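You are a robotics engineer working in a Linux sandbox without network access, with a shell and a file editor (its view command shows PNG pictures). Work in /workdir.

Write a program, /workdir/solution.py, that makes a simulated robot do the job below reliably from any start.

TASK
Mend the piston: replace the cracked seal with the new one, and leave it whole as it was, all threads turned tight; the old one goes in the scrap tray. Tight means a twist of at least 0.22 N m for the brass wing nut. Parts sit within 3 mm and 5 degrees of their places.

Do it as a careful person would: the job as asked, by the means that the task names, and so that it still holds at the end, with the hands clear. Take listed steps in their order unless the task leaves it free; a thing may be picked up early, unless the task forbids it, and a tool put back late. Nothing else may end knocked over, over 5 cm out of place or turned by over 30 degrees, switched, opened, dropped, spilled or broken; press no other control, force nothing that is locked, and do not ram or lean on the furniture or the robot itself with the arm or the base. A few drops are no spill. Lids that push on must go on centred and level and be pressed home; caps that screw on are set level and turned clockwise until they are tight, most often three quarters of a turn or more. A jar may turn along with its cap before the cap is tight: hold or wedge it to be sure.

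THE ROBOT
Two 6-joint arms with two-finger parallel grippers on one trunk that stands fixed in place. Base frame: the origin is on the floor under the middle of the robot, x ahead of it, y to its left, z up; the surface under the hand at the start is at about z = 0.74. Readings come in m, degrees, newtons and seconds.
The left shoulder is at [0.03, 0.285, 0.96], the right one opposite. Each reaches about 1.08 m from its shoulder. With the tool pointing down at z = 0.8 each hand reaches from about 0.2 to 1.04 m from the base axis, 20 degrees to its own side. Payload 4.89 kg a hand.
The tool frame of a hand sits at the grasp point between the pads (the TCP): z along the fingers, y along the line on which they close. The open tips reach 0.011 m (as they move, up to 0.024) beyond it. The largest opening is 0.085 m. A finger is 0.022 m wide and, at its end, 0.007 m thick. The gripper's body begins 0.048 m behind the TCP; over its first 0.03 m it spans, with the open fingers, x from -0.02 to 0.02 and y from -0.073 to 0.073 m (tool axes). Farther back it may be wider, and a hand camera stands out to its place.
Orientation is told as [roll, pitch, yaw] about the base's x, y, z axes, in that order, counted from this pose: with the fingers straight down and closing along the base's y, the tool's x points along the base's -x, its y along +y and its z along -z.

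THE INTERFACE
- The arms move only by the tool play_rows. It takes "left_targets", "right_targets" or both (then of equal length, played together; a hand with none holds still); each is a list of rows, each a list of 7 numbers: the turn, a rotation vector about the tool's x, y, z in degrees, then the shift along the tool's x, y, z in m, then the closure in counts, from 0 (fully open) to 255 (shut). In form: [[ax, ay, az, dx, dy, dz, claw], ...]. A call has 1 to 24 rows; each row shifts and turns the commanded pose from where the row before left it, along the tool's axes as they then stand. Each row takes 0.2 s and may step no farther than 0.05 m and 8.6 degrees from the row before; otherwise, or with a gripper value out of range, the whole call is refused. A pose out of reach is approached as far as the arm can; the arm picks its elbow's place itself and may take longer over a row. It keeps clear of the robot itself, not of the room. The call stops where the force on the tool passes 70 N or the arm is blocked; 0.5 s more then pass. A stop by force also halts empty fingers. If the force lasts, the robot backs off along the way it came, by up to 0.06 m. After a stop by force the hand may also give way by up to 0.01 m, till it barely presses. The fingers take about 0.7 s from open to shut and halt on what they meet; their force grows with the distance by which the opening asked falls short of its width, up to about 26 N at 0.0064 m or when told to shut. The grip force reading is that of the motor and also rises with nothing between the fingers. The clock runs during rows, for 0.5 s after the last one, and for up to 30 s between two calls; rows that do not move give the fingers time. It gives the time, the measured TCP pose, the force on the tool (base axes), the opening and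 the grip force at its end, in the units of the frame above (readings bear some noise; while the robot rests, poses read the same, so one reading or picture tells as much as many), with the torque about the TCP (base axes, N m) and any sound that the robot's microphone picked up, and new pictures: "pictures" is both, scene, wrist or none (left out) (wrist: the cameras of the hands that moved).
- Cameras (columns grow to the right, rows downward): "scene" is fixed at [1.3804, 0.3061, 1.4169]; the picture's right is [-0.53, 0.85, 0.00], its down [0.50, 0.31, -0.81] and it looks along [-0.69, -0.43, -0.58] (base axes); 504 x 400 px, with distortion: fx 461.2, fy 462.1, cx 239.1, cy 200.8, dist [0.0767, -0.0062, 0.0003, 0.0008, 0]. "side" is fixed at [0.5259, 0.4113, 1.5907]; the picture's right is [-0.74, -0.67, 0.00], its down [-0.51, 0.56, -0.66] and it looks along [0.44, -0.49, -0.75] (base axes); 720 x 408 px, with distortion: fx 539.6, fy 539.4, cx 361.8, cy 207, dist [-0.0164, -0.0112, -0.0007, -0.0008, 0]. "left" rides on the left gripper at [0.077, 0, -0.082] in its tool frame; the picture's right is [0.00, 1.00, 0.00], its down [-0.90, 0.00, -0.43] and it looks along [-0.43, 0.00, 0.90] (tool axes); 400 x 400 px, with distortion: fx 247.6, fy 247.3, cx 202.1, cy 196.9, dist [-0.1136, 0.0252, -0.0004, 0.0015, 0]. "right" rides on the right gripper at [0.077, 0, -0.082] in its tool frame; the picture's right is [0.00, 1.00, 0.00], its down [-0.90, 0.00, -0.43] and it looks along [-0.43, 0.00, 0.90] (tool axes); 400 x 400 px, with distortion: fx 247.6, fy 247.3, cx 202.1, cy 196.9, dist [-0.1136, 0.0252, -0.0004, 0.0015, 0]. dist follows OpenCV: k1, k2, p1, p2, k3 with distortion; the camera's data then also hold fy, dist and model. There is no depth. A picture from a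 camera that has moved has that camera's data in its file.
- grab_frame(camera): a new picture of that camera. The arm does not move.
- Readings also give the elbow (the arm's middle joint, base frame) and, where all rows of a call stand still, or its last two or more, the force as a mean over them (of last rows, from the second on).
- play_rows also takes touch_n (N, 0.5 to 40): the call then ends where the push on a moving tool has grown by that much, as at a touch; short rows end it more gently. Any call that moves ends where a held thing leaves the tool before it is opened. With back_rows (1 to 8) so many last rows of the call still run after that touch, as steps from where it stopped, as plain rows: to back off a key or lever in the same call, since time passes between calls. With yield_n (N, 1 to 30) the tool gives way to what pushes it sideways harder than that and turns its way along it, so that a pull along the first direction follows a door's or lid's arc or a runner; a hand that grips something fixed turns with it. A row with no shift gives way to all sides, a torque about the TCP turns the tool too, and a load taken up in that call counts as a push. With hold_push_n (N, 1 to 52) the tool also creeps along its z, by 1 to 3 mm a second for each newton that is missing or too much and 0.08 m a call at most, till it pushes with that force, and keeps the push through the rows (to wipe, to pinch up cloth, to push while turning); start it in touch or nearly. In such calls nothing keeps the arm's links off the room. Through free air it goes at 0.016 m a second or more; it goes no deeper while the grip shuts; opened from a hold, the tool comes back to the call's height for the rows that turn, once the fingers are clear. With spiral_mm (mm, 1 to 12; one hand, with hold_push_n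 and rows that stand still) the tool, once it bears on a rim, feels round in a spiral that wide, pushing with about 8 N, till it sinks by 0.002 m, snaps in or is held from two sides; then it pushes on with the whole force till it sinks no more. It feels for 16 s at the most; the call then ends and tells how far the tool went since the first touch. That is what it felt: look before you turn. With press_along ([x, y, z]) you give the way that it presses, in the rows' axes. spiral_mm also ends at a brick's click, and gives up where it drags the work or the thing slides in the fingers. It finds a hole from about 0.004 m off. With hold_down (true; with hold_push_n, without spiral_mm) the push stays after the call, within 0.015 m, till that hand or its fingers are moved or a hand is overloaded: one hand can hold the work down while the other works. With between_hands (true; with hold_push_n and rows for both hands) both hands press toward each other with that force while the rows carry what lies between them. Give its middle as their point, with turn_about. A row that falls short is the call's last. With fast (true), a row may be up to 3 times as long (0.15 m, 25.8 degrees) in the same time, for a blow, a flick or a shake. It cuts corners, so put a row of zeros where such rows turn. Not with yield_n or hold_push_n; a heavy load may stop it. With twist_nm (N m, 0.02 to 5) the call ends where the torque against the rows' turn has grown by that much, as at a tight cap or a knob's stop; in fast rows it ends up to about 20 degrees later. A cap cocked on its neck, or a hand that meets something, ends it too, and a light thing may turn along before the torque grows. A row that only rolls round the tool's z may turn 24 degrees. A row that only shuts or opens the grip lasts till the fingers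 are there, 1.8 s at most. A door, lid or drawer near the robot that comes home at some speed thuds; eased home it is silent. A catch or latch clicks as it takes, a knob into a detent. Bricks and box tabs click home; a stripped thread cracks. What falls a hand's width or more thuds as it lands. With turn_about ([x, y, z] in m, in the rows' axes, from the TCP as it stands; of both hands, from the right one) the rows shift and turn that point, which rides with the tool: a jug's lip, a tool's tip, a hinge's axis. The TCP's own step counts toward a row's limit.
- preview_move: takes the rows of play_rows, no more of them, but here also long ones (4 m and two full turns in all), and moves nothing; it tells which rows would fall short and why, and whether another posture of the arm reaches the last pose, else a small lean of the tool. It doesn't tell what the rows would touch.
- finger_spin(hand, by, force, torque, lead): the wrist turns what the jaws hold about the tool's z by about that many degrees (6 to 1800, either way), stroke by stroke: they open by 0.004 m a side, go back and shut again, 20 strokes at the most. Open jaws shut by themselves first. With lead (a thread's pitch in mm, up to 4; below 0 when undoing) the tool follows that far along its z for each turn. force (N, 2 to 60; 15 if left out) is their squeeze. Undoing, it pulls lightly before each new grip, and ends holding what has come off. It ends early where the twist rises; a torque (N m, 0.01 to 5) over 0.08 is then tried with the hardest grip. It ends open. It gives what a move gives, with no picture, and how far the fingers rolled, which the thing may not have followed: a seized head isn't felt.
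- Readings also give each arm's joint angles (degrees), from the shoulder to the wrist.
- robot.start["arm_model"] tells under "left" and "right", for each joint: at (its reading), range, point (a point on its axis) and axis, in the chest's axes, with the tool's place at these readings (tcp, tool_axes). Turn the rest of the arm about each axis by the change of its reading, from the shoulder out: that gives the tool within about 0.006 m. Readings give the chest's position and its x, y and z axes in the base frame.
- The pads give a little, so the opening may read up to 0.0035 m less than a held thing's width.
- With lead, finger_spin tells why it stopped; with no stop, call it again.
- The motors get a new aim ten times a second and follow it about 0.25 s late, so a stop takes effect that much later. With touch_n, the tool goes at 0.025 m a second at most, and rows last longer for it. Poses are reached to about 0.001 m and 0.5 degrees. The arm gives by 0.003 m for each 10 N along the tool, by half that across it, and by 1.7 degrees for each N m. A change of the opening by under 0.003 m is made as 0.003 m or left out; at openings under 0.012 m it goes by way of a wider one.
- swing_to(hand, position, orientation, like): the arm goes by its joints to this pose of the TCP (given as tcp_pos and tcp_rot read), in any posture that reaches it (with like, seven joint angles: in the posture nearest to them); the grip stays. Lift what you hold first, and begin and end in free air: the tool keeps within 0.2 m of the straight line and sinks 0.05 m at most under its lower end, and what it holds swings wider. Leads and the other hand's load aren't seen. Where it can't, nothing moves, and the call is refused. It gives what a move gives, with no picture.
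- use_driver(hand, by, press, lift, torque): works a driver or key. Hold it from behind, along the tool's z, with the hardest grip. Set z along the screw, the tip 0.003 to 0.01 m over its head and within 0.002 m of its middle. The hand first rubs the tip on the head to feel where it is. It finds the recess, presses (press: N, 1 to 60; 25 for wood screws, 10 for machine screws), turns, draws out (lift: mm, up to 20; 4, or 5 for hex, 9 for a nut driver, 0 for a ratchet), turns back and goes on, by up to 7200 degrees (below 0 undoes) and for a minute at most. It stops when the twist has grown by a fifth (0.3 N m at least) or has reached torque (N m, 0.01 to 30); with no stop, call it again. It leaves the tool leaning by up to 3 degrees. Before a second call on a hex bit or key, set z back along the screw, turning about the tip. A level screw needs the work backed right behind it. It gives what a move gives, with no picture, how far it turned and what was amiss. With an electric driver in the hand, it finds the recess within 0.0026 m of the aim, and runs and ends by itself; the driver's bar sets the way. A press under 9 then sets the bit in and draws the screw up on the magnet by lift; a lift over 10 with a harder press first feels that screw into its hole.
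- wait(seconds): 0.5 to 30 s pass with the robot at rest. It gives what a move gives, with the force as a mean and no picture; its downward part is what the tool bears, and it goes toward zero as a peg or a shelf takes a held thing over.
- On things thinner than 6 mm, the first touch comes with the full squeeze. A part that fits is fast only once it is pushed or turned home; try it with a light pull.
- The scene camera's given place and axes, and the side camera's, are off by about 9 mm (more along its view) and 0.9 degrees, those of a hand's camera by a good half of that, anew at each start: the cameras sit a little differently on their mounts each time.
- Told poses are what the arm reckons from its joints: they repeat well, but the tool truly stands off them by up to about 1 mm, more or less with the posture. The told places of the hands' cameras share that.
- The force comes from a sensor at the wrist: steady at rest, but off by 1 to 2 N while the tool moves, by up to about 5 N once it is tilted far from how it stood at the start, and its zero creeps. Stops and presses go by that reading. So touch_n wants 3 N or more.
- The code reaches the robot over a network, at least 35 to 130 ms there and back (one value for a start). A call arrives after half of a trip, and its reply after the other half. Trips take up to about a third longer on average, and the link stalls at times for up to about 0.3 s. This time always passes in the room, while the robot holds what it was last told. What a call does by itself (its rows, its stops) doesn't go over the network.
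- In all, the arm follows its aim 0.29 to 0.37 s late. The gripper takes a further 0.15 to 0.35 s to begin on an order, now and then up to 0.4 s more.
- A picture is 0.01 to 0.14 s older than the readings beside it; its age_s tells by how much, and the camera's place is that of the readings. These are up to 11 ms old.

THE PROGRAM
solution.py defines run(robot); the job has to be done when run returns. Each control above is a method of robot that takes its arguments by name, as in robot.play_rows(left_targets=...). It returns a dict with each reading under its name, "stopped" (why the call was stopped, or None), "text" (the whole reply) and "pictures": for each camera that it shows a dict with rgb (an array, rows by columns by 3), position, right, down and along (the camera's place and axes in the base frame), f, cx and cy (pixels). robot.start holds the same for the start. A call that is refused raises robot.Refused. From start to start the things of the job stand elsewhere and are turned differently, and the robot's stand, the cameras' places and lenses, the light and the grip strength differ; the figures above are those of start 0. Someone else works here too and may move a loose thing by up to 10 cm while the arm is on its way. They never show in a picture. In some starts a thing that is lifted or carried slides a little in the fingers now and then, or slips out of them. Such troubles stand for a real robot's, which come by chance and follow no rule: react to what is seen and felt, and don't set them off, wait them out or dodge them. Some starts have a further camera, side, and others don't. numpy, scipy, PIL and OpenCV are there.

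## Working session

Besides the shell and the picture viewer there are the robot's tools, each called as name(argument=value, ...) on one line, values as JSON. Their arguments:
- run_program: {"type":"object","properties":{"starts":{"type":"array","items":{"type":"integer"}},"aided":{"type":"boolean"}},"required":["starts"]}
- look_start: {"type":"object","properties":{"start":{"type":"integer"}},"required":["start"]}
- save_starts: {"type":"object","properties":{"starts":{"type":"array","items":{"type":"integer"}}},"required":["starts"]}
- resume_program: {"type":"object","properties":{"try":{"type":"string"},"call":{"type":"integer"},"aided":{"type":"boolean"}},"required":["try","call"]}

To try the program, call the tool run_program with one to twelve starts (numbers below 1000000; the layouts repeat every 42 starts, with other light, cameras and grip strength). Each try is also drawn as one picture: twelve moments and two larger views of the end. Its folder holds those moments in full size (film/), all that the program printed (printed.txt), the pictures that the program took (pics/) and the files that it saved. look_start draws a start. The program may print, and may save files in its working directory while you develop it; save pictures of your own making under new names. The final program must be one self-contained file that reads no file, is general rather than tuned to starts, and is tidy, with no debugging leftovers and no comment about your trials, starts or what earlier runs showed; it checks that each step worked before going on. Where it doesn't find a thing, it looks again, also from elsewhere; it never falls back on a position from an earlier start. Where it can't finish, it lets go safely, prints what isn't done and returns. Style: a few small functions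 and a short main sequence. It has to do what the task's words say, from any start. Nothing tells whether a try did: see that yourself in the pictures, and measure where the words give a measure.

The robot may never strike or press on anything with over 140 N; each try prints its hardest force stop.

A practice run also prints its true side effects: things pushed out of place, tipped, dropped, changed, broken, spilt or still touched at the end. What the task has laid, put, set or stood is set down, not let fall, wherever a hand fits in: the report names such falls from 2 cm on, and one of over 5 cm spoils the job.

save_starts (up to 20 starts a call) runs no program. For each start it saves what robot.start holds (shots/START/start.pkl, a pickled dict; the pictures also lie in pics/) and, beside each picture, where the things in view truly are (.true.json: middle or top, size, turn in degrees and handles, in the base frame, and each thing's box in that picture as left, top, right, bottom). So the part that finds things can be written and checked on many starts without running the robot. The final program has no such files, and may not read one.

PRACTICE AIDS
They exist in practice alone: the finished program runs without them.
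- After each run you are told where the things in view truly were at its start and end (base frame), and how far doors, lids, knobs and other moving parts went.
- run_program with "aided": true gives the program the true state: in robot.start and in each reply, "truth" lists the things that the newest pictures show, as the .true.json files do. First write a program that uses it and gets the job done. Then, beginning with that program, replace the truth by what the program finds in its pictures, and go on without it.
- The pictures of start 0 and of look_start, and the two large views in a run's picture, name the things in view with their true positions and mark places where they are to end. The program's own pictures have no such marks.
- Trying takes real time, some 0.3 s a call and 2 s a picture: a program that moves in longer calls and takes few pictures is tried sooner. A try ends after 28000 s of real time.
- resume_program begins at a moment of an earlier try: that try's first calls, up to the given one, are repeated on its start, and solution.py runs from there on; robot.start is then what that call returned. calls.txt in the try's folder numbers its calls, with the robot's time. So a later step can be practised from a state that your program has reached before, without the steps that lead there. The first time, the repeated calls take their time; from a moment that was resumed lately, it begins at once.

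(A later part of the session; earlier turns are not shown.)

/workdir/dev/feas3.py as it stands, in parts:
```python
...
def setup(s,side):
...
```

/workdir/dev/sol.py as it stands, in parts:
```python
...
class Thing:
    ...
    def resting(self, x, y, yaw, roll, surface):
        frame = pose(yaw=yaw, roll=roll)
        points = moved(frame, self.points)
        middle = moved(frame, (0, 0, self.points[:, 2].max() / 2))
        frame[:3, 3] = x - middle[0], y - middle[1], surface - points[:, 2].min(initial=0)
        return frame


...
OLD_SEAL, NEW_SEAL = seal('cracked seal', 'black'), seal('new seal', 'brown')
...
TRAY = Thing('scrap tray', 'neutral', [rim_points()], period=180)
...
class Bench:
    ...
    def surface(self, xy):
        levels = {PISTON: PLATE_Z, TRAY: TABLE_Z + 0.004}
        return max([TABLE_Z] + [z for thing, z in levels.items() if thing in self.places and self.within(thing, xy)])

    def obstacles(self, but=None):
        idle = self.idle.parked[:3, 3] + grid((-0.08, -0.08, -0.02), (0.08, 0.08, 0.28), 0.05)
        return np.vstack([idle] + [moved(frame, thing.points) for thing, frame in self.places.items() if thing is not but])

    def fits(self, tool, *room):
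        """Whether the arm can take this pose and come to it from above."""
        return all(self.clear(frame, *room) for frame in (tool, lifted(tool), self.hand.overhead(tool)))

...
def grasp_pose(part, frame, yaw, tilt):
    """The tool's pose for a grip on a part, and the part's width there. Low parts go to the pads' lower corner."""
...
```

run_program(starts=[0,1,2,3,7,13,26,28,32,40], aided=true)

```text
start 0: the program ran to its end; ended at 376 s after 197 calls; force stops 0; side effects: none; picture: runs/013_start0/film.png
truly, at the start (base frame, m): new seal middle [0.693, -0.081, 0.749], turned -89.0 degrees; brass follower middle [0.83, -0.11, 0.82], turned 180.0 degrees; steel spacer middle [0.83, -0.11, 0.842], turned 180.0 degrees; brass wing nut middle [0.83, -0.11, 0.862], turned 180.0 degrees; cracked seal middle [0.83, -0.11, 0.811], turned 180.0 degrees; scrap top [1.01, -0.09, 0.744], turned 180.0 degrees
truly, at the end (base frame, m): new seal middle [0.693, -0.081, 0.749], turned -89.0 degrees; brass follower middle [0.741, 0.009, 0.754], turned 180.0 degrees; steel spacer middle [0.621, -0.171, 0.748], turned 179.0 degrees; brass wing nut middle [0.828, 0.009, 0.752], turned 158.0 degrees; cracked seal middle [0.591, -0.261, 0.749], turned 179.0 degrees; scrap top [1.01, -0.09, 0.744], turned 180.0 degrees
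Stopped: the cracked seal does not stay in the tray. Not done: scrap the cracked seal, refit the new seal, refit the follower, refit the spacer, refit the wing nut

start 1: the program ran to its end; ended at 528 s after 260 calls; force stops 0; side effects: none; picture: runs/013_start1/film.png
truly, at the start (base frame, m): new seal middle [0.612, -0.125, 0.749], turned -14.0 degrees; brass follower middle [0.78, -0.06, 0.82], turned 180.0 degrees; steel spacer middle [0.78, -0.06, 0.842], turned 180.0 degrees; brass wing nut middle [0.78, -0.06, 0.862], turned 180.0 degrees; cracked seal middle [0.78, -0.06, 0.811], turned 180.0 degrees; scrap top [0.96, -0.04, 0.744], turned 180.0 degrees
truly, at the end (base frame, m): new seal middle [0.78, -0.061, 0.811], turned -13.0 degrees; brass follower middle [0.78, -0.06, 0.82], turned 180.0 degrees; steel spacer middle [0.78, -0.061, 0.842], turned 172.0 degrees; brass wing nut middle [0.78, -0.06, 0.862], turned 178.0 degrees; cracked seal middle [0.958, -0.04, 0.753], turned 144.0 degrees; scrap top [0.96, -0.04, 0.744], turned 180.0 degrees
The piston is mended.

start 2: the program ran to its end; ended at 522 s after 280 calls; force stops 0; side effects: none; picture: runs/013_start2/film.png
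truly, at the start (base frame, m): new seal middle [0.636, 0.022, 0.749], turned -148.0 degrees; brass follower middle [0.78, 0.04, 0.82], turned -180.0 degrees; steel spacer middle [0.78, 0.04, 0.842], turned -180.0 degrees; brass wing nut middle [0.78, 0.04, 0.862], turned -180.0 degrees; cracked seal middle [0.78, 0.04, 0.811], turned 180.0 degrees; scrap top [0.96, 0.06, 0.744], turned 180.0 degrees
truly, at the end (base frame, m): new seal middle [0.78, 0.04, 0.811], turned -148.0 degrees; brass follower middle [0.78, 0.04, 0.82], turned 179.0 degrees; steel spacer middle [0.78, 0.04, 0.842], turned -46.0 degrees; brass wing nut middle [0.78, 0.04, 0.862], turned 180.0 degrees; cracked seal middle [0.959, 0.06, 0.753], turned 120.0 degrees; scrap top [0.96, 0.06, 0.744], turned -180.0 degrees
The piston is mended.

start 3: the program ran to its end; ended at 601 s after 295 calls; force stops 0; side effects: none; picture: runs/013_start3/film.png
truly, at the start (base frame, m): new seal middle [0.748, -0.13, 0.749], turned 2.0 degrees; brass follower middle [0.83, -0.06, 0.82], turned 180.0 degrees; steel spacer middle [0.83, -0.06, 0.842], turned 180.0 degrees; brass wing nut middle [0.83, -0.06, 0.862], turned 180.0 degrees; cracked seal middle [0.83, -0.06, 0.811], turned 180.0 degrees; scrap top [1.01, -0.04, 0.744], turned 180.0 degrees; piston leaflet middle [0.878, -0.349, 0.873], turned 160.0 degrees
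truly, at the end (base frame, m): new seal middle [0.83, -0.06, 0.811], turned 2.0 degrees; brass follower middle [0.83, -0.06, 0.82], turned -169.0 degrees; steel spacer middle [0.831, -0.06, 0.842], turned 180.0 degrees; brass wing nut middle [0.83, -0.06, 0.862], turned 175.0 degrees; cracked seal middle [0.997, -0.04, 0.753], turned 60.0 degrees; scrap top [1.01, -0.04, 0.744], turned 180.0 degrees
The piston is mended.

start 7: the program ran to its end; ended at 475 s after 229 calls; force stops 0; side effects: none; picture: runs/013_start7/film.png
truly, at the start (base frame, m): new seal middle [0.581, -0.119, 0.749], turned 131.0 degrees; brass follower middle [0.78, -0.11, 0.82], turned 180.0 degrees; steel spacer middle [0.78, -0.11, 0.842], turned 180.0 degrees; brass wing nut middle [0.78, -0.11, 0.862], turned 180.0 degrees; cracked seal middle [0.78, -0.11, 0.811], turned 180.0 degrees; scrap top [0.96, -0.09, 0.744], turned 180.0 degrees; piston leaflet middle [0.791, -0.315, 0.873], turned 178.0 degrees
truly, at the end (base frame, m): new seal middle [0.78, -0.11, 0.811], turned 131.0 degrees; brass follower middle [0.78, -0.111, 0.82], turned 180.0 degrees; steel spacer middle [0.781, -0.11, 0.842], turned -180.0 degrees; brass wing nut middle [0.78, -0.11, 0.871], turned -116.0 degrees; cracked seal middle [0.959, -0.088, 0.753], turned 165.0 degrees; scrap top [0.96, -0.088, 0.744], turned 180.0 degrees
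Stopped: neither hand has room to grip the wing nut. Not done: refit the wing nut

start 13: the program ran to its end; ended at 522 s after 268 calls; force stops 0; side effects: none; picture: runs/013_start13/film.png
truly, at the start (base frame, m): new seal middle [0.612, -0.011, 0.749], turned -123.0 degrees; brass follower middle [0.78, -0.06, 0.82], turned 180.0 degrees; steel spacer middle [0.78, -0.06, 0.842], turned 180.0 degrees; brass wing nut middle [0.78, -0.06, 0.862], turned 180.0 degrees; cracked seal middle [0.78, -0.06, 0.811], turned 180.0 degrees; scrap top [0.96, -0.04, 0.744], turned 180.0 degrees; piston leaflet middle [0.704, -0.318, 0.873], turned -179.0 degrees
truly, at the end (base frame, m): new seal middle [0.78, -0.06, 0.811], turned -124.0 degrees; brass follower middle [0.78, -0.06, 0.82], turned 180.0 degrees; steel spacer middle [0.78, -0.06, 0.842], turned 180.0 degrees; brass wing nut middle [0.78, -0.06, 0.862], turned 176.0 degrees; cracked seal middle [0.959, -0.04, 0.753], turned 120.0 degrees; scrap top [0.96, -0.04, 0.744], turned 180.0 degrees; piston leaflet middle [0.704, -0.318, 0.873], turned -179.0 degrees
The piston is mended.

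start 26: the program ran to its end; ended at 519 s after 266 calls; force stops 0; side effects: none; picture: runs/013_start26/film.png
truly, at the start (base frame, m): new seal middle [0.56, 0.068, 0.749], turned 177.0 degrees; brass follower middle [0.78, -0.06, 0.82], turned 180.0 degrees; steel spacer middle [0.78, -0.06, 0.842], turned 180.0 degrees; brass wing nut middle [0.78, -0.06, 0.862], turned 180.0 degrees; cracked seal middle [0.78, -0.06, 0.811], turned 180.0 degrees; scrap top [0.96, -0.04, 0.744], turned 180.0 degrees; piston leaflet middle [0.801, -0.257, 0.873], turned 167.0 degrees
truly, at the end (base frame, m): new seal middle [0.78, -0.06, 0.811], turned 177.0 degrees; brass follower middle [0.78, -0.06, 0.82], turned -180.0 degrees; steel spacer middle [0.78, -0.061, 0.842], turned 179.0 degrees; brass wing nut middle [0.78, -0.06, 0.862], turned 179.0 degrees; cracked seal middle [0.96, -0.04, 0.753], turned 120.0 degrees; scrap top [0.96, -0.04, 0.744], turned 180.0 degrees
The piston is mended.

start 28: the program ran to its end; ended at 716 s after 375 calls; force stops 0; side effects: none; picture: runs/013_start28/film.png
truly, at the start (base frame, m): new seal middle [0.594, -0.076, 0.749], turned -18.0 degrees; brass follower middle [0.83, -0.06, 0.82], turned 180.0 degrees; steel spacer middle [0.83, -0.06, 0.842], turned 180.0 degrees; brass wing nut middle [0.83, -0.06, 0.862], turned 180.0 degrees; cracked seal middle [0.83, -0.06, 0.811], turned 180.0 degrees; scrap top [1.01, -0.04, 0.744], turned 180.0 degrees
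truly, at the end (base frame, m): new seal middle [0.83, -0.06, 0.811], turned -18.0 degrees; brass follower middle [0.83, -0.061, 0.82], turned 177.0 degrees; steel spacer middle [0.83, -0.061, 0.842], turned -167.0 degrees; brass wing nut middle [0.68, -0.031, 0.752], turned -6.0 degrees; cracked seal middle [0.998, -0.04, 0.753], turned -179.0 degrees; scrap top [1.01, -0.04, 0.744], turned 180.0 degrees
Stopped: the wing nut does not let itself be picked up. Not done: refit the wing nut

start 32: the program ran to its end; ended at 579 s after 284 calls; force stops 0; side effects: none; picture: runs/013_start32/film.png
truly, at the start (base frame, m): new seal middle [0.838, -0.197, 0.749], turned 88.0 degrees; brass follower middle [0.78, -0.11, 0.82], turned -180.0 degrees; steel spacer middle [0.78, -0.11, 0.842], turned -180.0 degrees; brass wing nut middle [0.78, -0.11, 0.862], turned -180.0 degrees; cracked seal middle [0.78, -0.11, 0.811], turned 180.0 degrees; scrap top [0.96, -0.09, 0.744], turned 180.0 degrees; piston leaflet middle [0.77, -0.357, 0.873], turned -180.0 degrees
truly, at the end (base frame, m): new seal middle [0.779, -0.111, 0.811], turned -22.0 degrees; brass follower middle [0.78, -0.11, 0.82], turned 176.0 degrees; steel spacer middle [0.781, -0.11, 0.842], turned 180.0 degrees; brass wing nut middle [0.78, -0.11, 0.862], turned 122.0 degrees; cracked seal middle [0.958, -0.089, 0.753], turned 170.0 degrees; scrap top [0.96, -0.089, 0.744], turned 180.0 degrees
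The piston is mended.

start 40: the program ran to its end; ended at 527 s after 267 calls; force stops 0; side effects: none; picture: runs/013_start40/film.png
truly, at the start (base frame, m): new seal middle [0.837, -0.056, 0.749], turned 108.0 degrees; brass follower middle [0.78, 0.04, 0.82], turned 180.0 degrees; steel spacer middle [0.78, 0.04, 0.842], turned 180.0 degrees; brass wing nut middle [0.78, 0.04, 0.862], turned 180.0 degrees; cracked seal middle [0.78, 0.04, 0.811], turned 180.0 degrees; scrap top [0.96, 0.06, 0.744], turned 180.0 degrees
truly, at the end (base frame, m): new seal middle [0.78, 0.04, 0.811], turned 108.0 degrees; brass follower middle [0.78, 0.04, 0.82], turned 180.0 degrees; steel spacer middle [0.781, 0.04, 0.842], turned -165.0 degrees; brass wing nut middle [0.78, 0.04, 0.862], turned 177.0 degrees; cracked seal middle [0.96, 0.06, 0.753], turned 120.0 degrees; scrap top [0.96, 0.06, 0.744], turned 180.0 degrees
The piston is mended.
```

```bash
cd /workdir; cat > dev/short.sh <<'EOF'
#!/bin/bash
# log without the routine strokes
awk '/>> unscrew|>> tighten/{q=1;n=0} /<< threaded False|<< tighten|FAILURE|SLIPPED/{q=0} {n++; if(!q||n<14||/stopped/) print}' "$1" | cut -c1-${2:-230}
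EOF
chmod +x dev/short.sh; dev/short.sh runs/013_start0/log.txt | grep -v "play . [0-9]*  \[" 
```

```text
   0.0 c0  >> survey
   4.1 c3    look 1
   4.1 c3    SPOT leaflet 0.99 [885.4 -318.1 872.5] tilt 0 yaw -15 ('err [2.4 -2.1 -0.5]', 0, 164.0)
   4.1 c3    >> calibrate_hand
   8.5 c5      look 2
  13.7 c7      look 3
  17.3 c9      look 4
  18.9 c11      look 5
  18.9 c11      CAL [830.4 -110.6] mount [-0.7 -2.1 3.8] [[0.83, -0.11, 0.862]]
  18.9 c11    SPOT leaflet 0.99 [883.7 -316.1 872.5] tilt 0 yaw -16 ('err [0.7 -0.1 -0.5]', 0, 164.0)
  18.9 c11    SPOT scrap tray 0.95 [1009.2 -89.3 754.0] tilt 0 yaw -0 ('err [-0.8 0.7 10.0]', None, 180.0)
  18.9 c11    SPOT new seal 0.93 [693.9 -80.6 749.0] tilt 0 yaw 0 ('err [0.9 0.4 0.0]', 0, -89.0)
  18.9 c11    WINGS 0 edge [0.35 -0.58] [1.60 0.11]
  18.9 c11  >> remove wing nut
  24.4 c12    >> calibrate_hand
  28.3 c14      look 6
  31.6 c16      look 7
  35.0 c18      look 8
  36.8 c20      look 9
  36.8 c20      CAL [829.9 -110.8] mount [-1.0 -1.7 -6.1] [[0.83, -0.11, 0.862]]
  36.8 c20    >> unscrew
  36.8 c20      >> take wing nut
  44.0 c22        play r 11 {'touch_n': 4} [830.2 -110.6 876.3] [0.2 0.0] e [0.2 0.3 0.5] F [0.5 0.5 0.1] Mz 0.02 w 65.9 q4 51 
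  45.6 c23        << take True
  47.2 c24      >> threaded
  49.4 c26        << threaded True
 189.2 c115        << threaded False
 190.3 c116    >> set_down
 198.2 c119      play r 10 {'touch_n': 4} [830.0 9.4 765.3] [0.2 -0.1] e [0.7 0.3 10.4] F [0.1 -0.2 1.6] Mz -0.01 w 18.2 q4 38 stopped in row 9 (right hand): the force on the tool changed by as much as was asked; the commanded pos
 201.7 c121      << set_down True
 201.7 c121  >> remove spacer
 201.7 c121    >> take spacer
 206.4 c123      play r 11 {'touch_n': 4} [830.6 -110.8 859.8] [0.2 -0.2] e [0.7 -0.0 0.0] F [0.4 0.1 0.7] Mz 0.02 w 47.7 q4 53 
 207.9 c124      << take True
 209.1 c125    >> set_down
 214.8 c127      play r 11 {'touch_n': 4} [621.6 -170.9 765.5] [0.2 -0.2] e [1.0 -0.0 9.5] F [0.1 0.2 0.5] Mz 0.01 w 20.8 q4 104 stopped in row 10 (right hand): the force on the tool changed by as much as was asked; the commanded 
 218.2 c129      << set_down True
 218.2 c129  >> remove follower
 218.2 c129    >> take follower
 223.6 c131      play r 11 {'touch_n': 4} [830.3 -110.8 845.8] [0.2 -0.1] e [0.4 -0.0 1.0] F [0.1 0.1 0.6] Mz 0.00 w 49.9 q4 54 
 225.2 c132      << take True
 226.7 c133    >> set_down
 231.7 c135      play r 10 {'touch_n': 4} [741.4 9.0 779.5] [0.2 -0.2] e [1.0 -0.1 9.5] F [0.4 -0.1 0.2] Mz 0.01 w 24.0 q4 63 stopped in row 10 (right hand): the force on the tool changed by as much as was asked; the commanded pos
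 234.9 c137      << set_down True
 234.9 c137  >> scrap cracked seal
 237.2 c139    look 10
 237.2 c139    SPOT scrap tray 0.97 [1009.4 -90.4 754.0] tilt 0 yaw 0 ('err [-0.6 -0.4 10.0]', None, 180.0)
 237.2 c139    >> remove cracked seal
 237.2 c139      >> take cracked seal
 244.6 c141        play r 11 {'touch_n': 4} [831.1 -111.0 824.2] [0.2 -0.1] e [1.1 -0.2 -0.4] F [0.4 0.3 0.8] Mz -0.01 w 80.3 q4 54 
 246.6 c142        << take True
 248.3 c143      >> set_down
 256.0 c146        play r 10 {'touch_n': 4} [591.3 -260.6 762.7] [-0.2 -0.0] e [0.2 0.3 10.0] F [1.0 -0.2 1.6] Mz 0.02 w 54.1 q4 115 stopped in row 9 (right hand): the force on the tool changed by as much as was asked; the command
 259.7 c148        << set_down True
 269.6 c153    look 11
 269.6 c153    SPOT scrap tray 0.98 [1008.5 -89.9 754.0] tilt 0 yaw 0 ('err [-1.5 0.1 10.0]', None, 180.0)
 281.9 c158    look 12
 281.9 c158    SPOT scrap tray 0.97 [1009.1 -90.4 754.0] tilt 0 yaw -0 ('err [-0.9 -0.4 10.0]', None, 180.0)
 295.9 c163    look 13
 295.9 c163    SPOT scrap tray 0.97 [1008.7 -90.0 754.0] tilt 0 yaw 0 ('err [-1.3 0.0 10.0]', None, 180.0)
 308.3 c168    look 14
 308.3 c168    SPOT scrap tray 0.97 [1009.0 -90.4 754.0] tilt 0 yaw 0 ('err [-1.0 -0.4 10.0]', None, 180.0)
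 321.6 c172    look 15
 321.6 c172    SPOT scrap tray 0.97 [1008.0 -90.0 754.0] tilt 0 yaw -0 ('err [-2.0 0.0 10.0]', None, 180.0)
 333.1 c176    look 16
 333.1 c176    SPOT scrap tray 0.97 [1008.7 -90.2 754.0] tilt 0 yaw 0 ('err [-1.3 -0.2 10.0]', None, 180.0)
 333.1 c176    >> fetch cracked seal
 333.1 c176      >> pick_up cracked seal
 340.7 c179        look 17
 340.7 c179        SPOT cracked seal 0.87 [592.5 -265.4 749.0] tilt 180 yaw 0 ('err [2.5 -0.4 0.0]', 0, 179.0)
 340.7 c179      >> pick_up cracked seal
 342.0 c181        look 18
 342.0 c181        SPOT cracked seal 0.88 [590.1 -265.4 749.0] tilt 0 yaw 0 ('err [0.1 -0.4 0.0]', 0, 179.0)
 342.0 c181      >> pick_up cracked seal
 343.3 c183        look 19
 343.3 c183        SPOT cracked seal 0.87 [590.2 -265.0 749.0] tilt 0 yaw 0 ('err [0.2 0.0 0.0]', 0, 179.0)
 343.3 c183        >> take cracked seal
 348.3 c185          play r 12 {'touch_n': 4} [579.8 -265.5 764.7] [0.2 -35.2] e [1.0 -0.5 -0.5] F [1.5 -0.3 1.4] Mz 0.00 w 80.0 q4 136 
 350.4 c186          << take True
 352.6 c187    >> set_down
 352.6 c187      << set_down False
 352.6 c187    >> set_down
 356.7 c189      play r 10 {'touch_n': 4} [580.6 -260.9 764.5] [0.2 -35.2] e [1.0 -0.1 9.8] F [1.2 -1.0 2.0] Mz 0.07 w 54.1 q4 135 stopped in row 9 (right hand): the force on the tool changed by as much as was asked; the commanded
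 360.2 c191      << set_down True
 365.4 c193    look 20
 365.4 c193    SPOT scrap tray 0.97 [1009.2 -90.4 754.0] tilt 0 yaw 0 ('err [-0.8 -0.4 10.0]', None, 180.0)
 373.8 c195    FAILURE in scrap the cracked seal does not stay in the tray
 373.8 c195  >> clear_away
```

View /workdir/runs/013_start0/film.png

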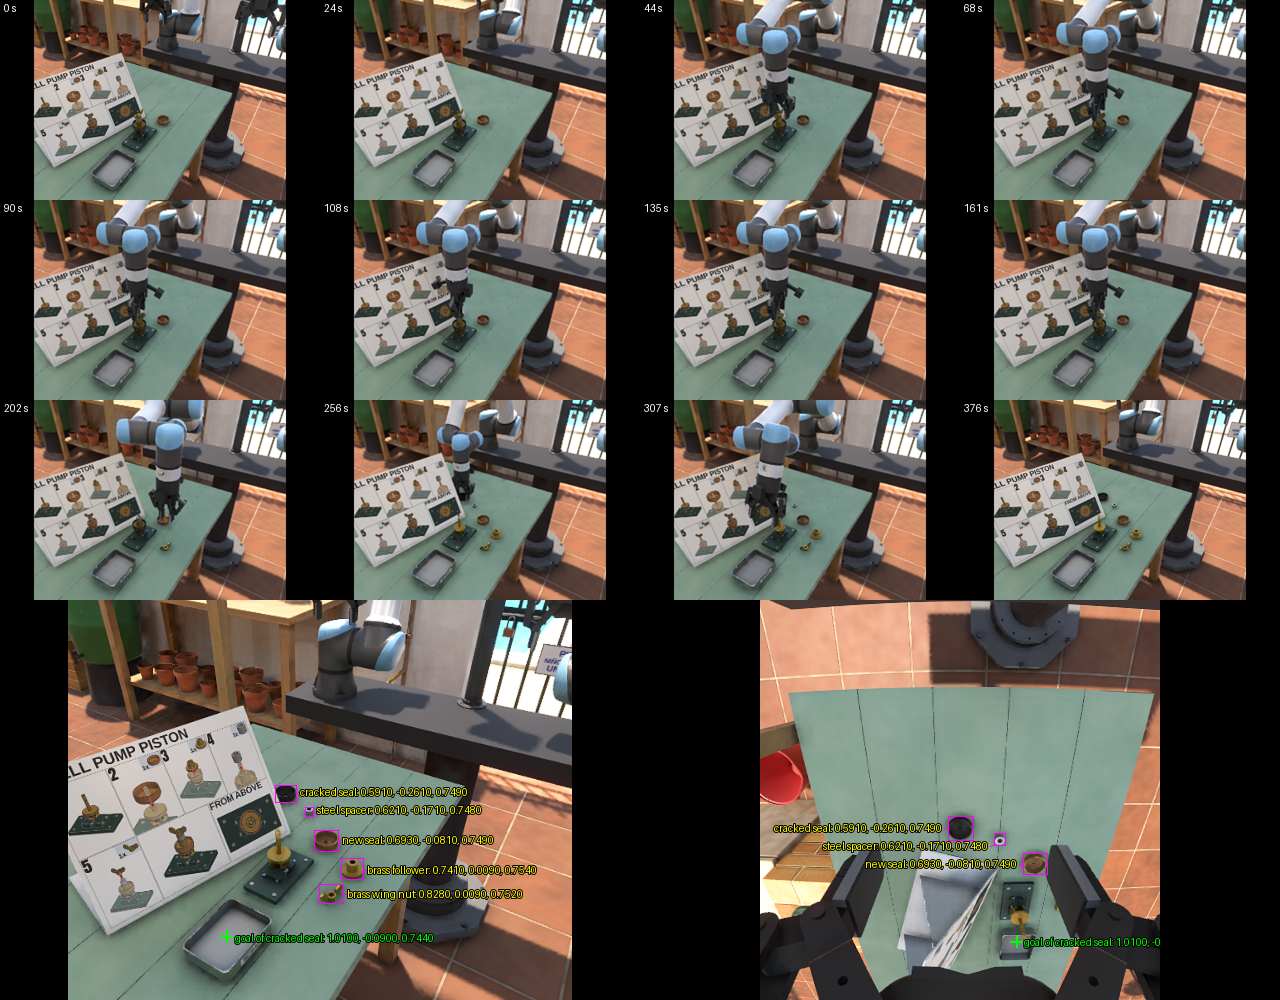

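```bash
cd /workdir; dev/short.sh runs/013_start7/log.txt 200 | awk '$1+0>325' | grep -v "threaded"; echo; dev/short.sh runs/013_start28/log.txt 200 | awk '$1+0>520' | head -60
```

```text
 326.1 c169        play l 8  [779.1 10.6 914.7] [-0.1 0.3] e [0.1 -0.4 -0.3] F [-1.1 0.2 0.1] Mz -0.01 w 20.9 q4 49 
 326.1 c169    >> slide_on
 328.0 c170      play l 6  [780.4 -110.2 893.6] [-0.1 0.2] e [0.6 -0.5 -0.3] F [-0.1 -0.1 0.3] Mz 0.01 w 20.9 q4 20 
 330.6 c171      play l 9 {'touch_n': 4} [780.1 -109.9 859.0] [-0.1 0.2] e [0.4 -0.2 4.1] F [0.0 -0.2 1.5] Mz 0.01 w 20.9 q4 25 stopped in row 9 (left hand): the force on the tool changed by as much a
 331.9 c172      play l 1  [780.1 -109.9 859.0] [-0.1 0.2] e [0.4 -0.2 0.0] F [0.3 -0.3 1.1] Mz 0.01 w 29.9 q4 25 
 333.3 c173      play l 3  [780.2 -110.2 914.3] [-0.1 0.2] e [0.5 -0.5 -0.7] F [-0.1 0.4 -0.9] Mz 0.00 w 29.9 q4 16 
 333.3 c173      << slide_on True
 333.3 c173    >> seated spacer
 334.6 c174      play l 1  [780.2 -110.2 914.5] [-0.1 0.2] e [0.4 -0.5 -0.5] F [-0.9 0.5 -0.8] Mz 0.00 w 15.8 q4 16 
 337.6 c175      play l 11 {'touch_n': 8} [779.6 -110.0 874.0] [-0.1 0.2] e [-0.1 -0.3 6.2] F [-0.5 0.7 1.0] Mz 0.00 w 15.8 q4 23 stopped in row 11 (left hand): the force on the tool changed by as muc
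 338.9 c176      play l 3  [780.1 -110.2 914.2] [-0.1 0.2] e [0.4 -0.5 -0.8] F [-0.8 0.4 0.0] Mz -0.01 w 15.8 q4 16 
 338.9 c176      << seated True
 338.9 c176  >> refit wing nut
 338.9 c176    >> fetch wing nut
 338.9 c176      >> pick_up wing nut
 347.6 c178        play l 33  [659.8 -199.6 846.2] [-177.2 -0.1] e [0.2 -0.0 0.0] F [-0.2 0.6 0.3] Mz 0.01 w 85.3 q4 42 
 347.6 c179        look 11
 347.6 c179        SPOT wing nut 0.69 [659.5 -199.5 752.2] tilt 0 yaw 4 ('err [-0.5 0.5 0.2]', 0, -176.0)
 347.6 c179        >> take wing nut
 349.9 c180          play l 2  [659.5 -199.5 815.6] [-176.4 0.0] e [-0.0 -0.0 -0.2] F [-0.4 0.3 0.5] Mz 0.04 w 28.8 q4 44 
 352.7 c181          play l 11 {'touch_n': 4} [659.7 -199.7 772.1] [-176.4 -0.1] e [0.1 -0.2 6.3] F [-0.2 0.3 0.8] Mz 0.00 w 28.8 q4 45 stopped in row 11 (left hand): the force on the tool changed by 
 355.0 c182          play l 8  [659.5 -199.3 915.2] [-176.4 0.0] e [-0.1 0.2 0.2] F [-1.5 -0.2 -0.2] Mz -0.01 w 28.8 q4 36 
 355.0 c182          << take False
 355.0 c182      >> pick_up wing nut
 356.7 c183        play l 4  [660.1 -199.7 841.3] [-176.4 -0.2] e [0.6 -0.2 0.5] F [-0.4 0.9 0.7] Mz 0.01 w 85.0 q4 42 
 356.7 c184        look 12
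 356.7 c184        SPOT wing nut 0.71 [660.1 -199.6 752.2] tilt 0 yaw 5 ('err [0.1 0.4 0.2]', 0, -176.0)
 356.7 c184        >> take wing nut
 367.0 c186          play l 39  [663.2 -199.1 818.0] [4.5 10.0] e [-0.1 0.2 0.7] F [0.3 -1.1 1.4] Mz -0.01 w 46.1 q4 29 
 369.6 c187          play l 12 {'touch_n': 4} [663.8 -199.6 782.2] [4.4 10.0] e [0.5 -0.3 14.9] F [0.2 0.0 0.5] Mz 0.00 w 46.1 q4 31 stopped in row 10 (left hand): the force on the tool changed by as 
 371.8 c188          play l 7  [663.4 -198.8 915.4] [4.5 10.0] e [0.1 0.5 0.4] F [0.4 -0.4 0.3] Mz -0.04 w 46.1 q4 15 
 371.8 c188          << take False
 371.8 c188      >> pick_up wing nut
 373.4 c189        play l 4  [663.4 -199.0 842.7] [4.5 10.1] e [0.1 0.3 0.4] F [-0.1 -0.4 1.1] Mz -0.01 w 85.0 q4 27 
 373.4 c190        look 13
 373.4 c190        SPOT wing nut 0.75 [659.7 -199.3 752.2] tilt 0 yaw 4 ('err [-0.3 0.7 0.2]', 0, -176.0)
 373.4 c190        >> take wing nut
 383.7 c192          play l 39  [660.2 -199.2 815.9] [-176.2 0.0] e [0.5 0.1 0.1] F [-1.0 0.8 0.2] Mz 0.00 w 29.2 q4 44 
 386.8 c193          play l 12 {'touch_n': 4} [660.1 -198.8 769.1] [-176.2 0.0] e [0.4 0.5 3.3] F [-0.6 1.2 0.9] Mz 0.01 w 29.2 q4 46 stopped in row 12 (left hand): the force on the tool changed by as
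 389.2 c194          play l 8  [660.0 -199.2 915.2] [-176.2 0.0] e [0.3 0.1 0.2] F [-0.1 0.5 0.4] Mz -0.02 w 29.2 q4 36 
 389.2 c194          << take False
 389.2 c194      >> pick_up wing nut
 390.8 c195        play l 4  [660.2 -199.5 841.3] [-176.2 -0.1] e [0.5 -0.2 0.5] F [-0.2 0.5 0.1] Mz 0.01 w 85.3 q4 42 
 390.8 c196        look 14
 390.8 c196        SPOT wing nut 0.69 [659.8 -199.7 752.2] tilt 0 yaw 4 ('err [-0.2 0.3 0.2]', 0, -176.0)
 390.8 c196        >> take wing nut
 401.1 c198          play l 39  [663.3 -199.7 817.5] [4.2 9.9] e [0.3 -0.2 0.2] F [1.0 -0.3 1.2] Mz -0.01 w 46.4 q4 29 
 403.7 c199          play l 12 {'touch_n': 4} [663.6 -199.7 781.6] [4.2 9.9] e [0.5 -0.2 14.3] F [0.2 1.2 0.7] Mz 0.02 w 46.4 q4 31 stopped in row 10 (left hand): the force on the tool changed by as m
 406.0 c200          play l 7  [663.9 -199.6 914.8] [4.2 9.9] e [0.8 -0.1 -0.2] F [0.6 0.0 0.8] Mz -0.03 w 46.4 q4 14 
 406.0 c200          << take False
 406.0 c200      >> pick_up wing nut
 407.6 c201        play l 4  [663.8 -199.6 842.3] [4.2 9.9] e [0.8 -0.1 -0.0] F [0.7 -0.9 1.3] Mz -0.04 w 85.3 q4 27 
 407.6 c202        look 15
 407.6 c202        SPOT wing nut 0.75 [659.6 -199.3 752.2] tilt 0 yaw 4 ('err [-0.4 0.7 0.2]', 0, -176.0)
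 407.6 c202        >> take wing nut
 418.0 c204          play l 39  [660.0 -199.1 815.9] [-175.9 0.0] e [0.4 0.2 0.1] F [-1.1 0.8 1.5] Mz 0.00 w 29.5 q4 44 
 421.0 c205          play l 11 {'touch_n': 4} [660.3 -198.9 766.8] [-175.9 0.0] e [0.7 0.4 1.0] F [-0.7 1.6 3.8] Mz -0.01 w 29.2 q4 46 
 422.4 c206          play l 1  [660.1 -198.8 765.6] [-175.9 0.0] e [0.5 0.5 -0.2] F [-0.3 0.3 0.7] Mz 0.00 w 19.4 q4 46 
 422.4 c206          << take True
 424.7 c207        play l 8  [660.2 -199.1 914.4] [-175.9 0.0] e [0.6 0.2 -0.6] F [-0.5 -0.1 0.4] Mz -0.01 w 19.4 q4 36 
 424.7 c207    >> slide_on
 433.1 c209      play l 34  [779.8 -110.6 894.2] [16.5 -0.0] e [0.6 -0.7 -0.4] F [-1.6 0.8 0.8] Mz 0.00 w 19.4 q4 21 
 434.6 c210      play l 4 {'touch_n': 4} [779.9 -110.2 884.7] [16.5 -0.1] e [0.7 -0.3 4.1] F [-0.7 0.5 1.4] Mz 0.01 w 19.4 q4 22 stopped in row 4 (left hand): the force on the tool changed by as much 
 434.6 c210      >> tighten
 435.6 c211        play l 1  [779.9 -110.2 884.7] [16.5 -0.1] e [0.7 -0.3 1.0] F [-0.5 0.6 3.1] Mz 0.02 w 19.4 q4 22 
 440.0 c212        play l 18 {'twist_nm': 0.12} [780.1 -109.9 884.2] [-117.8 -0.1] e [0.1 -0.7 1.1] F [-2.1 -0.3 4.9] Mz 0.04 w 19.4 q4 23 
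 441.3 c213          play l 3  [780.2 -109.9 884.2] [-117.9 -0.2] e [0.2 -0.7 -3.4] F [-2.9 -0.8 -3.0] Mz 0.02 w 19.4 q4 23 
 441.3 c213        << tighten False
 441.3 c213      << slide_on False
 443.6 c215    play l 2  [780.7 -109.5 914.8] [-118.4 0.3] e [-0.3 -0.1 -0.4] F [-0.3 1.4 0.9] Mz 0.00 w 0.0 q4 16 
 443.6 c215    play l 2  [780.7 -109.5 914.8] [-118.4 0.3] e [0.7 -0.3 -0.2] F [-0.3 1.4 0.9] Mz 0.00 w 0.0 q4 16 
 447.8 c216    play l 17  [699.5 -109.9 1030.1] [0.2 -0.2] e [-0.3 -0.2 0.1] F [-0.2 0.1 1.0] Mz -0.01 w 85.0 q4 33 
 447.8 c217    look 16
 447.8 c217    SPOT wing nut 0.43 [865.8 -96.7 750.0] tilt 90 yaw 55 ('err [85.8 13.3 -121.0]', 0, -116.0)
 447.8 c217    >> fetch wing nut
 452.8 c218      play l 15  [324.7 181.5 1130.2] [0.2 -0.3] e [-0.1 -0.2 0.3] F [-0.2 0.1 0.1] Mz -0.01 w 85.0 q4 110 
 452.8 c218      >> calibrate_hand
 456.6 c219        play r 15  [780.2 -110.4 919.3] [89.9 -0.1] e [0.4 -0.7 -0.7] F [0.2 -0.1 -0.6] Mz 0.00 w 85.3 q4 62 
 456.6 c220        look 17
 460.3 c221        play r 14  [780.3 -110.5 919.3] [-0.2 -0.1] e [0.5 -0.8 -0.7] F [0.1 0.1 -0.6] Mz 0.01 w 85.3 q4 62 
 460.3 c222        look 18
 464.1 c223        play r 14  [780.3 -110.6 919.0] [-90.0 0.0] e [0.5 -0.9 -1.0] F [0.4 -0.1 -1.1] Mz 0.01 w 85.3 q4 62 
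 465.2 c224        play r 2  [779.6 -109.6 920.3] [-90.0 0.0] e [-0.2 0.1 0.3] F [0.4 -0.2 -0.9] Mz 0.00 w 85.3 q4 62 
 465.2 c225        look 19
 467.1 c226        play r 5  [780.3 -48.1 909.5] [-90.1 -20.0] e [0.5 0.1 0.4] F [0.3 -0.3 -0.8] Mz -0.03 w 85.3 q4 40 
 467.1 c227        look 20
 467.1 c227        CAL [779.7 -110.4] mount [-0.0 -1.2 -3.0] [[0.78, -0.11, 0.871]]
 467.1 c227      FAILURE in fetch neither hand has room to grip the wing nut
 467.1 c227    FAILURE in refit neither hand has room to grip the wing nut
 467.1 c227  >> clear_away
 470.7 c228    play r 1  [780.1 -48.0 909.7] [-90.1 -19.9] e [0.3 0.2 0.5] F [0.3 -0.3 -0.7] Mz -0.02 w 66.2 q4 40 
 474.9 c229    play r 17  [393.9 -294.6 1130.5] [0.0 0.1] e [0.1 0.9 0.6] F [0.3 0.2 -0.7] Mz 0.00 w 66.2 q4 109 

 520.8 c270        play r 1  [676.5 -32.2 767.3] [0.4 -10.1] e [0.1 -0.4 0.0] F [-0.3 -0.2 0.5] Mz 0.03 w 28.9 q4 89 
 523.0 c271        play r 8  [676.4 -32.2 914.8] [0.4 -10.1] e [-0.0 -0.4 -0.2] F [-0.1 -0.2 0.1] Mz -0.01 w 28.9 q4 84 
 523.0 c271        << set_down True
 523.0 c271      >> pick_up wing nut
 525.3 c272        play r 4  [677.2 -32.3 842.3] [0.6 -9.9] e [0.1 -0.2 0.2] F [-0.2 0.3 0.4] Mz 0.01 w 85.0 q4 87 
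 525.3 c273        look 26
 525.3 c273        SPOT wing nut 0.72 [680.1 -32.9 752.2] tilt 0 yaw -1 ('err [0.1 -1.9 0.2]', 0, 0.0)
 525.3 c273        >> take wing nut
 526.7 c274          play r 2  [677.1 -33.1 817.7] [-0.4 -9.9] e [0.2 -0.2 0.4] F [-0.5 0.5 1.0] Mz 0.00 w 46.0 q4 88 
 529.6 c275          play r 11 {'touch_n': 4} [677.3 -33.1 767.5] [-0.4 -9.9] e [0.4 -0.2 0.2] F [-0.5 0.1 0.6] Mz 0.03 w 46.0 q4 89 
 531.7 c276          play r 1  [677.3 -33.1 767.7] [-0.4 -9.9] e [0.4 -0.2 0.3] F [-0.7 0.4 0.9] Mz 0.02 w 19.5 q4 89 
 531.7 c276          << take True
 534.0 c277        play r 8  [677.2 -33.6 915.2] [-0.4 -9.9] e [0.3 -0.7 0.2] F [-0.2 0.3 -0.4] Mz -0.01 w 19.5 q4 84 
 534.0 c277      >> set_down
 535.8 c278        play r 5  [677.3 -32.4 803.0] [0.1 -9.9] e [0.0 -0.6 0.3] F [0.0 0.2 0.4] Mz 0.01 w 19.5 q4 88 
 538.2 c279        play r 10 {'touch_n': 4} [677.6 -32.2 767.6] [0.1 -9.9] e [0.3 -0.4 9.9] F [-0.1 0.6 1.5] Mz 0.02 w 19.5 q4 89 stopped in row 9 (right hand): the force on the tool changed by as muc
 539.5 c280        play r 1  [677.5 -32.2 767.6] [0.1 -9.9] e [0.2 -0.4 0.0] F [-0.4 0.1 1.1] Mz 0.03 w 28.9 q4 89 
 541.8 c281        play r 8  [677.4 -32.4 914.9] [0.1 -9.9] e [0.1 -0.6 -0.1] F [0.3 0.4 0.2] Mz -0.01 w 28.9 q4 84 
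 541.8 c281        << set_down True
 541.8 c281      >> pick_up wing nut
 543.3 c282        play r 4  [677.3 -32.5 842.2] [0.1 -10.1] e [0.1 -0.3 -0.0] F [0.0 0.2 0.5] Mz 0.02 w 85.0 q4 88 
 543.3 c283        look 27
 543.3 c283        SPOT wing nut 0.73 [680.7 -33.2 752.2] tilt 0 yaw 0 ('err [0.7 -2.2 0.2]', 0, 1.0)
 543.3 c283        >> take wing nut
 545.5 c284          play r 2  [677.5 -33.3 817.5] [0.1 -10.2] e [0.1 -0.1 0.2] F [0.1 0.0 0.8] Mz 0.01 w 46.4 q4 88 
 548.6 c285          play r 12 {'touch_n': 4} [677.5 -33.5 767.1] [0.1 -10.1] e [0.0 -0.3 -0.2] F [-0.1 0.3 0.5] Mz 0.01 w 46.4 q4 89 
 550.5 c286          play r 1  [677.5 -33.5 767.2] [0.5 -10.1] e [0.1 -0.3 -0.1] F [0.0 0.0 0.9] Mz 0.01 w 19.5 q4 89 
 550.5 c286          << take True
 552.8 c287        play r 8  [677.2 -33.7 915.2] [0.5 -10.1] e [-0.2 -0.5 0.2] F [-0.5 0.1 -0.5] Mz -0.01 w 19.5 q4 84 
 552.8 c287      >> set_down
 554.5 c288        play r 5  [677.4 -32.6 802.6] [-0.0 -10.0] e [0.4 -0.8 0.4] F [-0.3 0.2 0.0] Mz 0.04 w 19.5 q4 88 
 557.1 c289        play r 11 {'touch_n': 4} [677.6 -32.2 767.2] [0.0 -10.0] e [0.6 -0.4 10.0] F [0.1 0.3 1.1] Mz 0.01 w 19.5 q4 89 stopped in row 10 (right hand): the force on the tool changed by as m
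 558.4 c290        play r 1  [677.6 -32.3 767.2] [0.0 -10.0] e [0.6 -0.5 0.0] F [-0.2 0.1 0.2] Mz 0.01 w 28.9 q4 89 
 560.7 c291        play r 8  [677.5 -32.4 915.3] [0.0 -10.0] e [0.5 -0.6 0.3] F [0.0 -0.1 -0.1] Mz 0.00 w 28.9 q4 84 
 560.7 c291        << set_down True
 560.7 c291      >> pick_up wing nut
 562.2 c292        play r 4  [677.6 -32.2 842.2] [-0.0 -9.9] e [0.1 -0.0 -0.1] F [-0.1 -0.1 0.5] Mz 0.02 w 84.6 q4 87 
 562.2 c293        look 28
 562.2 c293        SPOT wing nut 0.73 [680.6 -32.8 752.2] tilt 0 yaw 0 ('err [0.6 -1.8 0.2]', 0, 0.0)
 562.2 c293        >> take wing nut
 563.6 c294          play r 2  [677.2 -33.6 817.5] [0.0 -9.9] e [-0.2 -0.8 0.2] F [-0.3 -0.1 0.9] Mz 0.03 w 46.0 q4 88 
 566.5 c295          play r 11 {'touch_n': 4} [677.6 -33.4 767.5] [-0.0 -9.9] e [0.2 -0.6 0.2] F [-0.5 0.2 0.5] Mz 0.02 w 46.0 q4 89 
 568.0 c296          play r 1  [677.7 -33.5 767.7] [0.0 -9.9] e [0.4 -0.7 0.3] F [-0.2 0.0 0.6] Mz 0.02 w 19.5 q4 89 
 568.0 c296          << take True
 570.3 c297        play r 8  [677.4 -33.5 915.0] [0.0 -9.9] e [0.1 -0.7 0.0] F [0.0 0.3 0.0] Mz -0.01 w 19.5 q4 84 
 570.3 c297      >> set_down
 572.1 c298        play r 5  [677.6 -32.3 802.6] [0.0 -9.9] e [0.4 -0.5 -0.1] F [0.0 0.0 0.0] Mz 0.03 w 19.5 q4 88 
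 574.5 c299        play r 10 {'touch_n': 4} [677.8 -32.3 767.5] [0.0 -9.9] e [0.6 -0.5 9.8] F [-0.3 0.1 1.8] Mz 0.03 w 19.5 q4 89 stopped in row 9 (right hand): the force on the tool changed by as muc
 575.8 c300        play r 1  [677.8 -32.3 767.5] [0.0 -9.9] e [0.6 -0.5 0.0] F [-0.4 0.1 0.5] Mz 0.03 w 28.9 q4 89 
 578.0 c301        play r 8  [677.4 -32.5 915.3] [0.0 -9.9] e [0.2 -0.7 0.3] F [-0.5 0.5 0.7] Mz -0.01 w 28.9 q4 84 
 578.0 c301        << set_down True
 578.0 c301      >> pick_up wing nut
 579.6 c302        play r 4  [677.2 -32.6 842.2] [0.0 -9.8] e [-0.3 -0.3 0.1] F [-0.3 0.1 0.6] Mz 0.02 w 84.6 q4 87 
 579.6 c303        look 29
 579.6 c303        SPOT wing nut 0.72 [680.4 -33.0 752.2] tilt 0 yaw -0 ('err [0.4 -1.0 0.2]', 0, 0.0)
 579.6 c303        >> take wing nut
 581.7 c304          play r 2  [677.4 -33.4 817.5] [0.0 -9.8] e [0.3 -0.5 0.2] F [-0.2 0.1 0.8] Mz 0.01 w 46.0 q4 88 
 584.6 c305          play r 11 {'touch_n': 4} [677.7 -33.5 767.3] [0.0 -9.8] e [0.5 -0.5 -0.0] F [-0.1 0.1 0.5] Mz 0.02 w 46.0 q4 89 
 586.7 c306          play r 1  [677.7 -33.5 767.5] [0.0 -9.8] e [0.6 -0.6 0.1] F [-0.2 0.4 0.9] Mz 0.01 w 19.5 q4 89 
 586.7 c306          << take True
```

```bash
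cd /workdir; cat > dev/f6.py <<'EOF'
from feas3 import *
for s in (0,17,40,3,28,18,22,33,9):
    for side in ('left','right'):
        b,c,L=setup(s,side); h=b.hand
        if not L: print(s,'noleaf'); continue
        def ok(fr,ob,tilts): return [(t,[y for y in range(-180,180,15) if b.fits(grasp_pose(OLD_SEAL,fr,y,t)[0],[0.063,0.054],0.002,ob)]) for t in tilts]
        f=lambda l:' '.join('%d:%s'%(t,('%d'%len(y) if len(y)>4 else y)) for t,y in l if y)
        for sh in (0,-0.024):
            mid=b.places[TRAY][:2,3]+(sh,0)
            print(s,side,sh,np.round(np.array(L['centre'][:2])-c,2),L['yaw'],'| tray',f(ok(OLD_SEAL.resting(*mid,0,0,b.surface(mid)),b.obstacles(),(-20,-25,-30,-35,-40,-45,30,35,40,45,50,60))))
EOF
python3 dev/f6.py
```

```text
0 left 0 [ 0.05 -0.21] 164.0 | tray 
0 left -0.024 [ 0.05 -0.21] 164.0 | tray 
0 right 0 [ 0.05 -0.21] 164.0 | tray 
0 right -0.024 [ 0.05 -0.21] 164.0 | tray 
17 noleaf
17 noleaf
40 left 0 [ 0.06 -0.3 ] -167.0 | tray -20:6 -25:6 -30:6 -35:6 -40:[-75] 30:6 35:6 40:[105]
40 left -0.024 [ 0.06 -0.3 ] -167.0 | tray -20:[-30, -15, 30] -25:[-30, -15, 30] 30:[-180, -165] 35:[-165]
40 right 0 [ 0.06 -0.3 ] -167.0 | tray -30:[30] -35:[30]
40 right -0.024 [ 0.06 -0.3 ] -167.0 | tray -25:[30] 30:[-180] 35:[-180]
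3 left 0 [ 0.05 -0.29] 160.0 | tray 
3 left -0.024 [ 0.05 -0.29] 160.0 | tray 
3 right 0 [ 0.05 -0.29] 160.0 | tray 
3 right -0.024 [ 0.05 -0.29] 160.0 | tray 30:[-180, 165] 35:[-180, 165]
28 left 0 [ 0.04 -0.19] 172.0 | tray 
28 left -0.024 [ 0.04 -0.19] 172.0 | tray 
28 right 0 [ 0.04 -0.19] 172.0 | tray 
28 right -0.024 [ 0.04 -0.19] 172.0 | tray 
18 left 0 [-0.05 -0.24] -179.0 | tray 
18 left -0.024 [-0.05 -0.24] -179.0 | tray 
18 right 0 [-0.05 -0.24] -179.0 | tray -25:[15] -30:[-15] -35:[-15] 30:[165] 35:[165]
18 right -0.024 [-0.05 -0.24] -179.0 | tray -25:[-15] 30:[165] 35:[165]
22 left 0 [ 0.05 -0.3 ] 168.0 | tray 
22 left -0.024 [ 0.05 -0.3 ] 168.0 | tray 
22 right 0 [ 0.05 -0.3 ] 168.0 | tray -25:[15, 30] -30:[-15, 30] -35:[-15] 30:[-150, 165] 35:[165]
22 right -0.024 [ 0.05 -0.3 ] 168.0 | tray -20:[30] -25:[-15, 30] 30:[165] 35:[165]
33 left 0 [-0.04 -0.3 ] -163.0 | tray 
33 left -0.024 [-0.04 -0.3 ] -163.0 | tray 
33 right 0 [-0.04 -0.3 ] -163.0 | tray -30:[30] 30:[-150]
33 right -0.024 [-0.04 -0.3 ] -163.0 | tray -25:[30] 30:[-180, 165] 35:[-180, 165]
9 left 0 [-0.06 -0.19] 174.0 | tray 
9 left -0.024 [-0.06 -0.19] 174.0 | tray 
9 right 0 [-0.06 -0.19] 174.0 | tray -20:[-30, -15, 0] -25:[-45, -30, -15, 0] -30:[-45, -30, -15] -35:[-45, -30, -15] 30:[135, 150, 165] 35:[135, 150, 165]
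9 right -0.024 [-0.06 -0.19] 174.0 | tray -20:[-30, -15] -25:[-30, -15] 30:[165] 35:[165]
```

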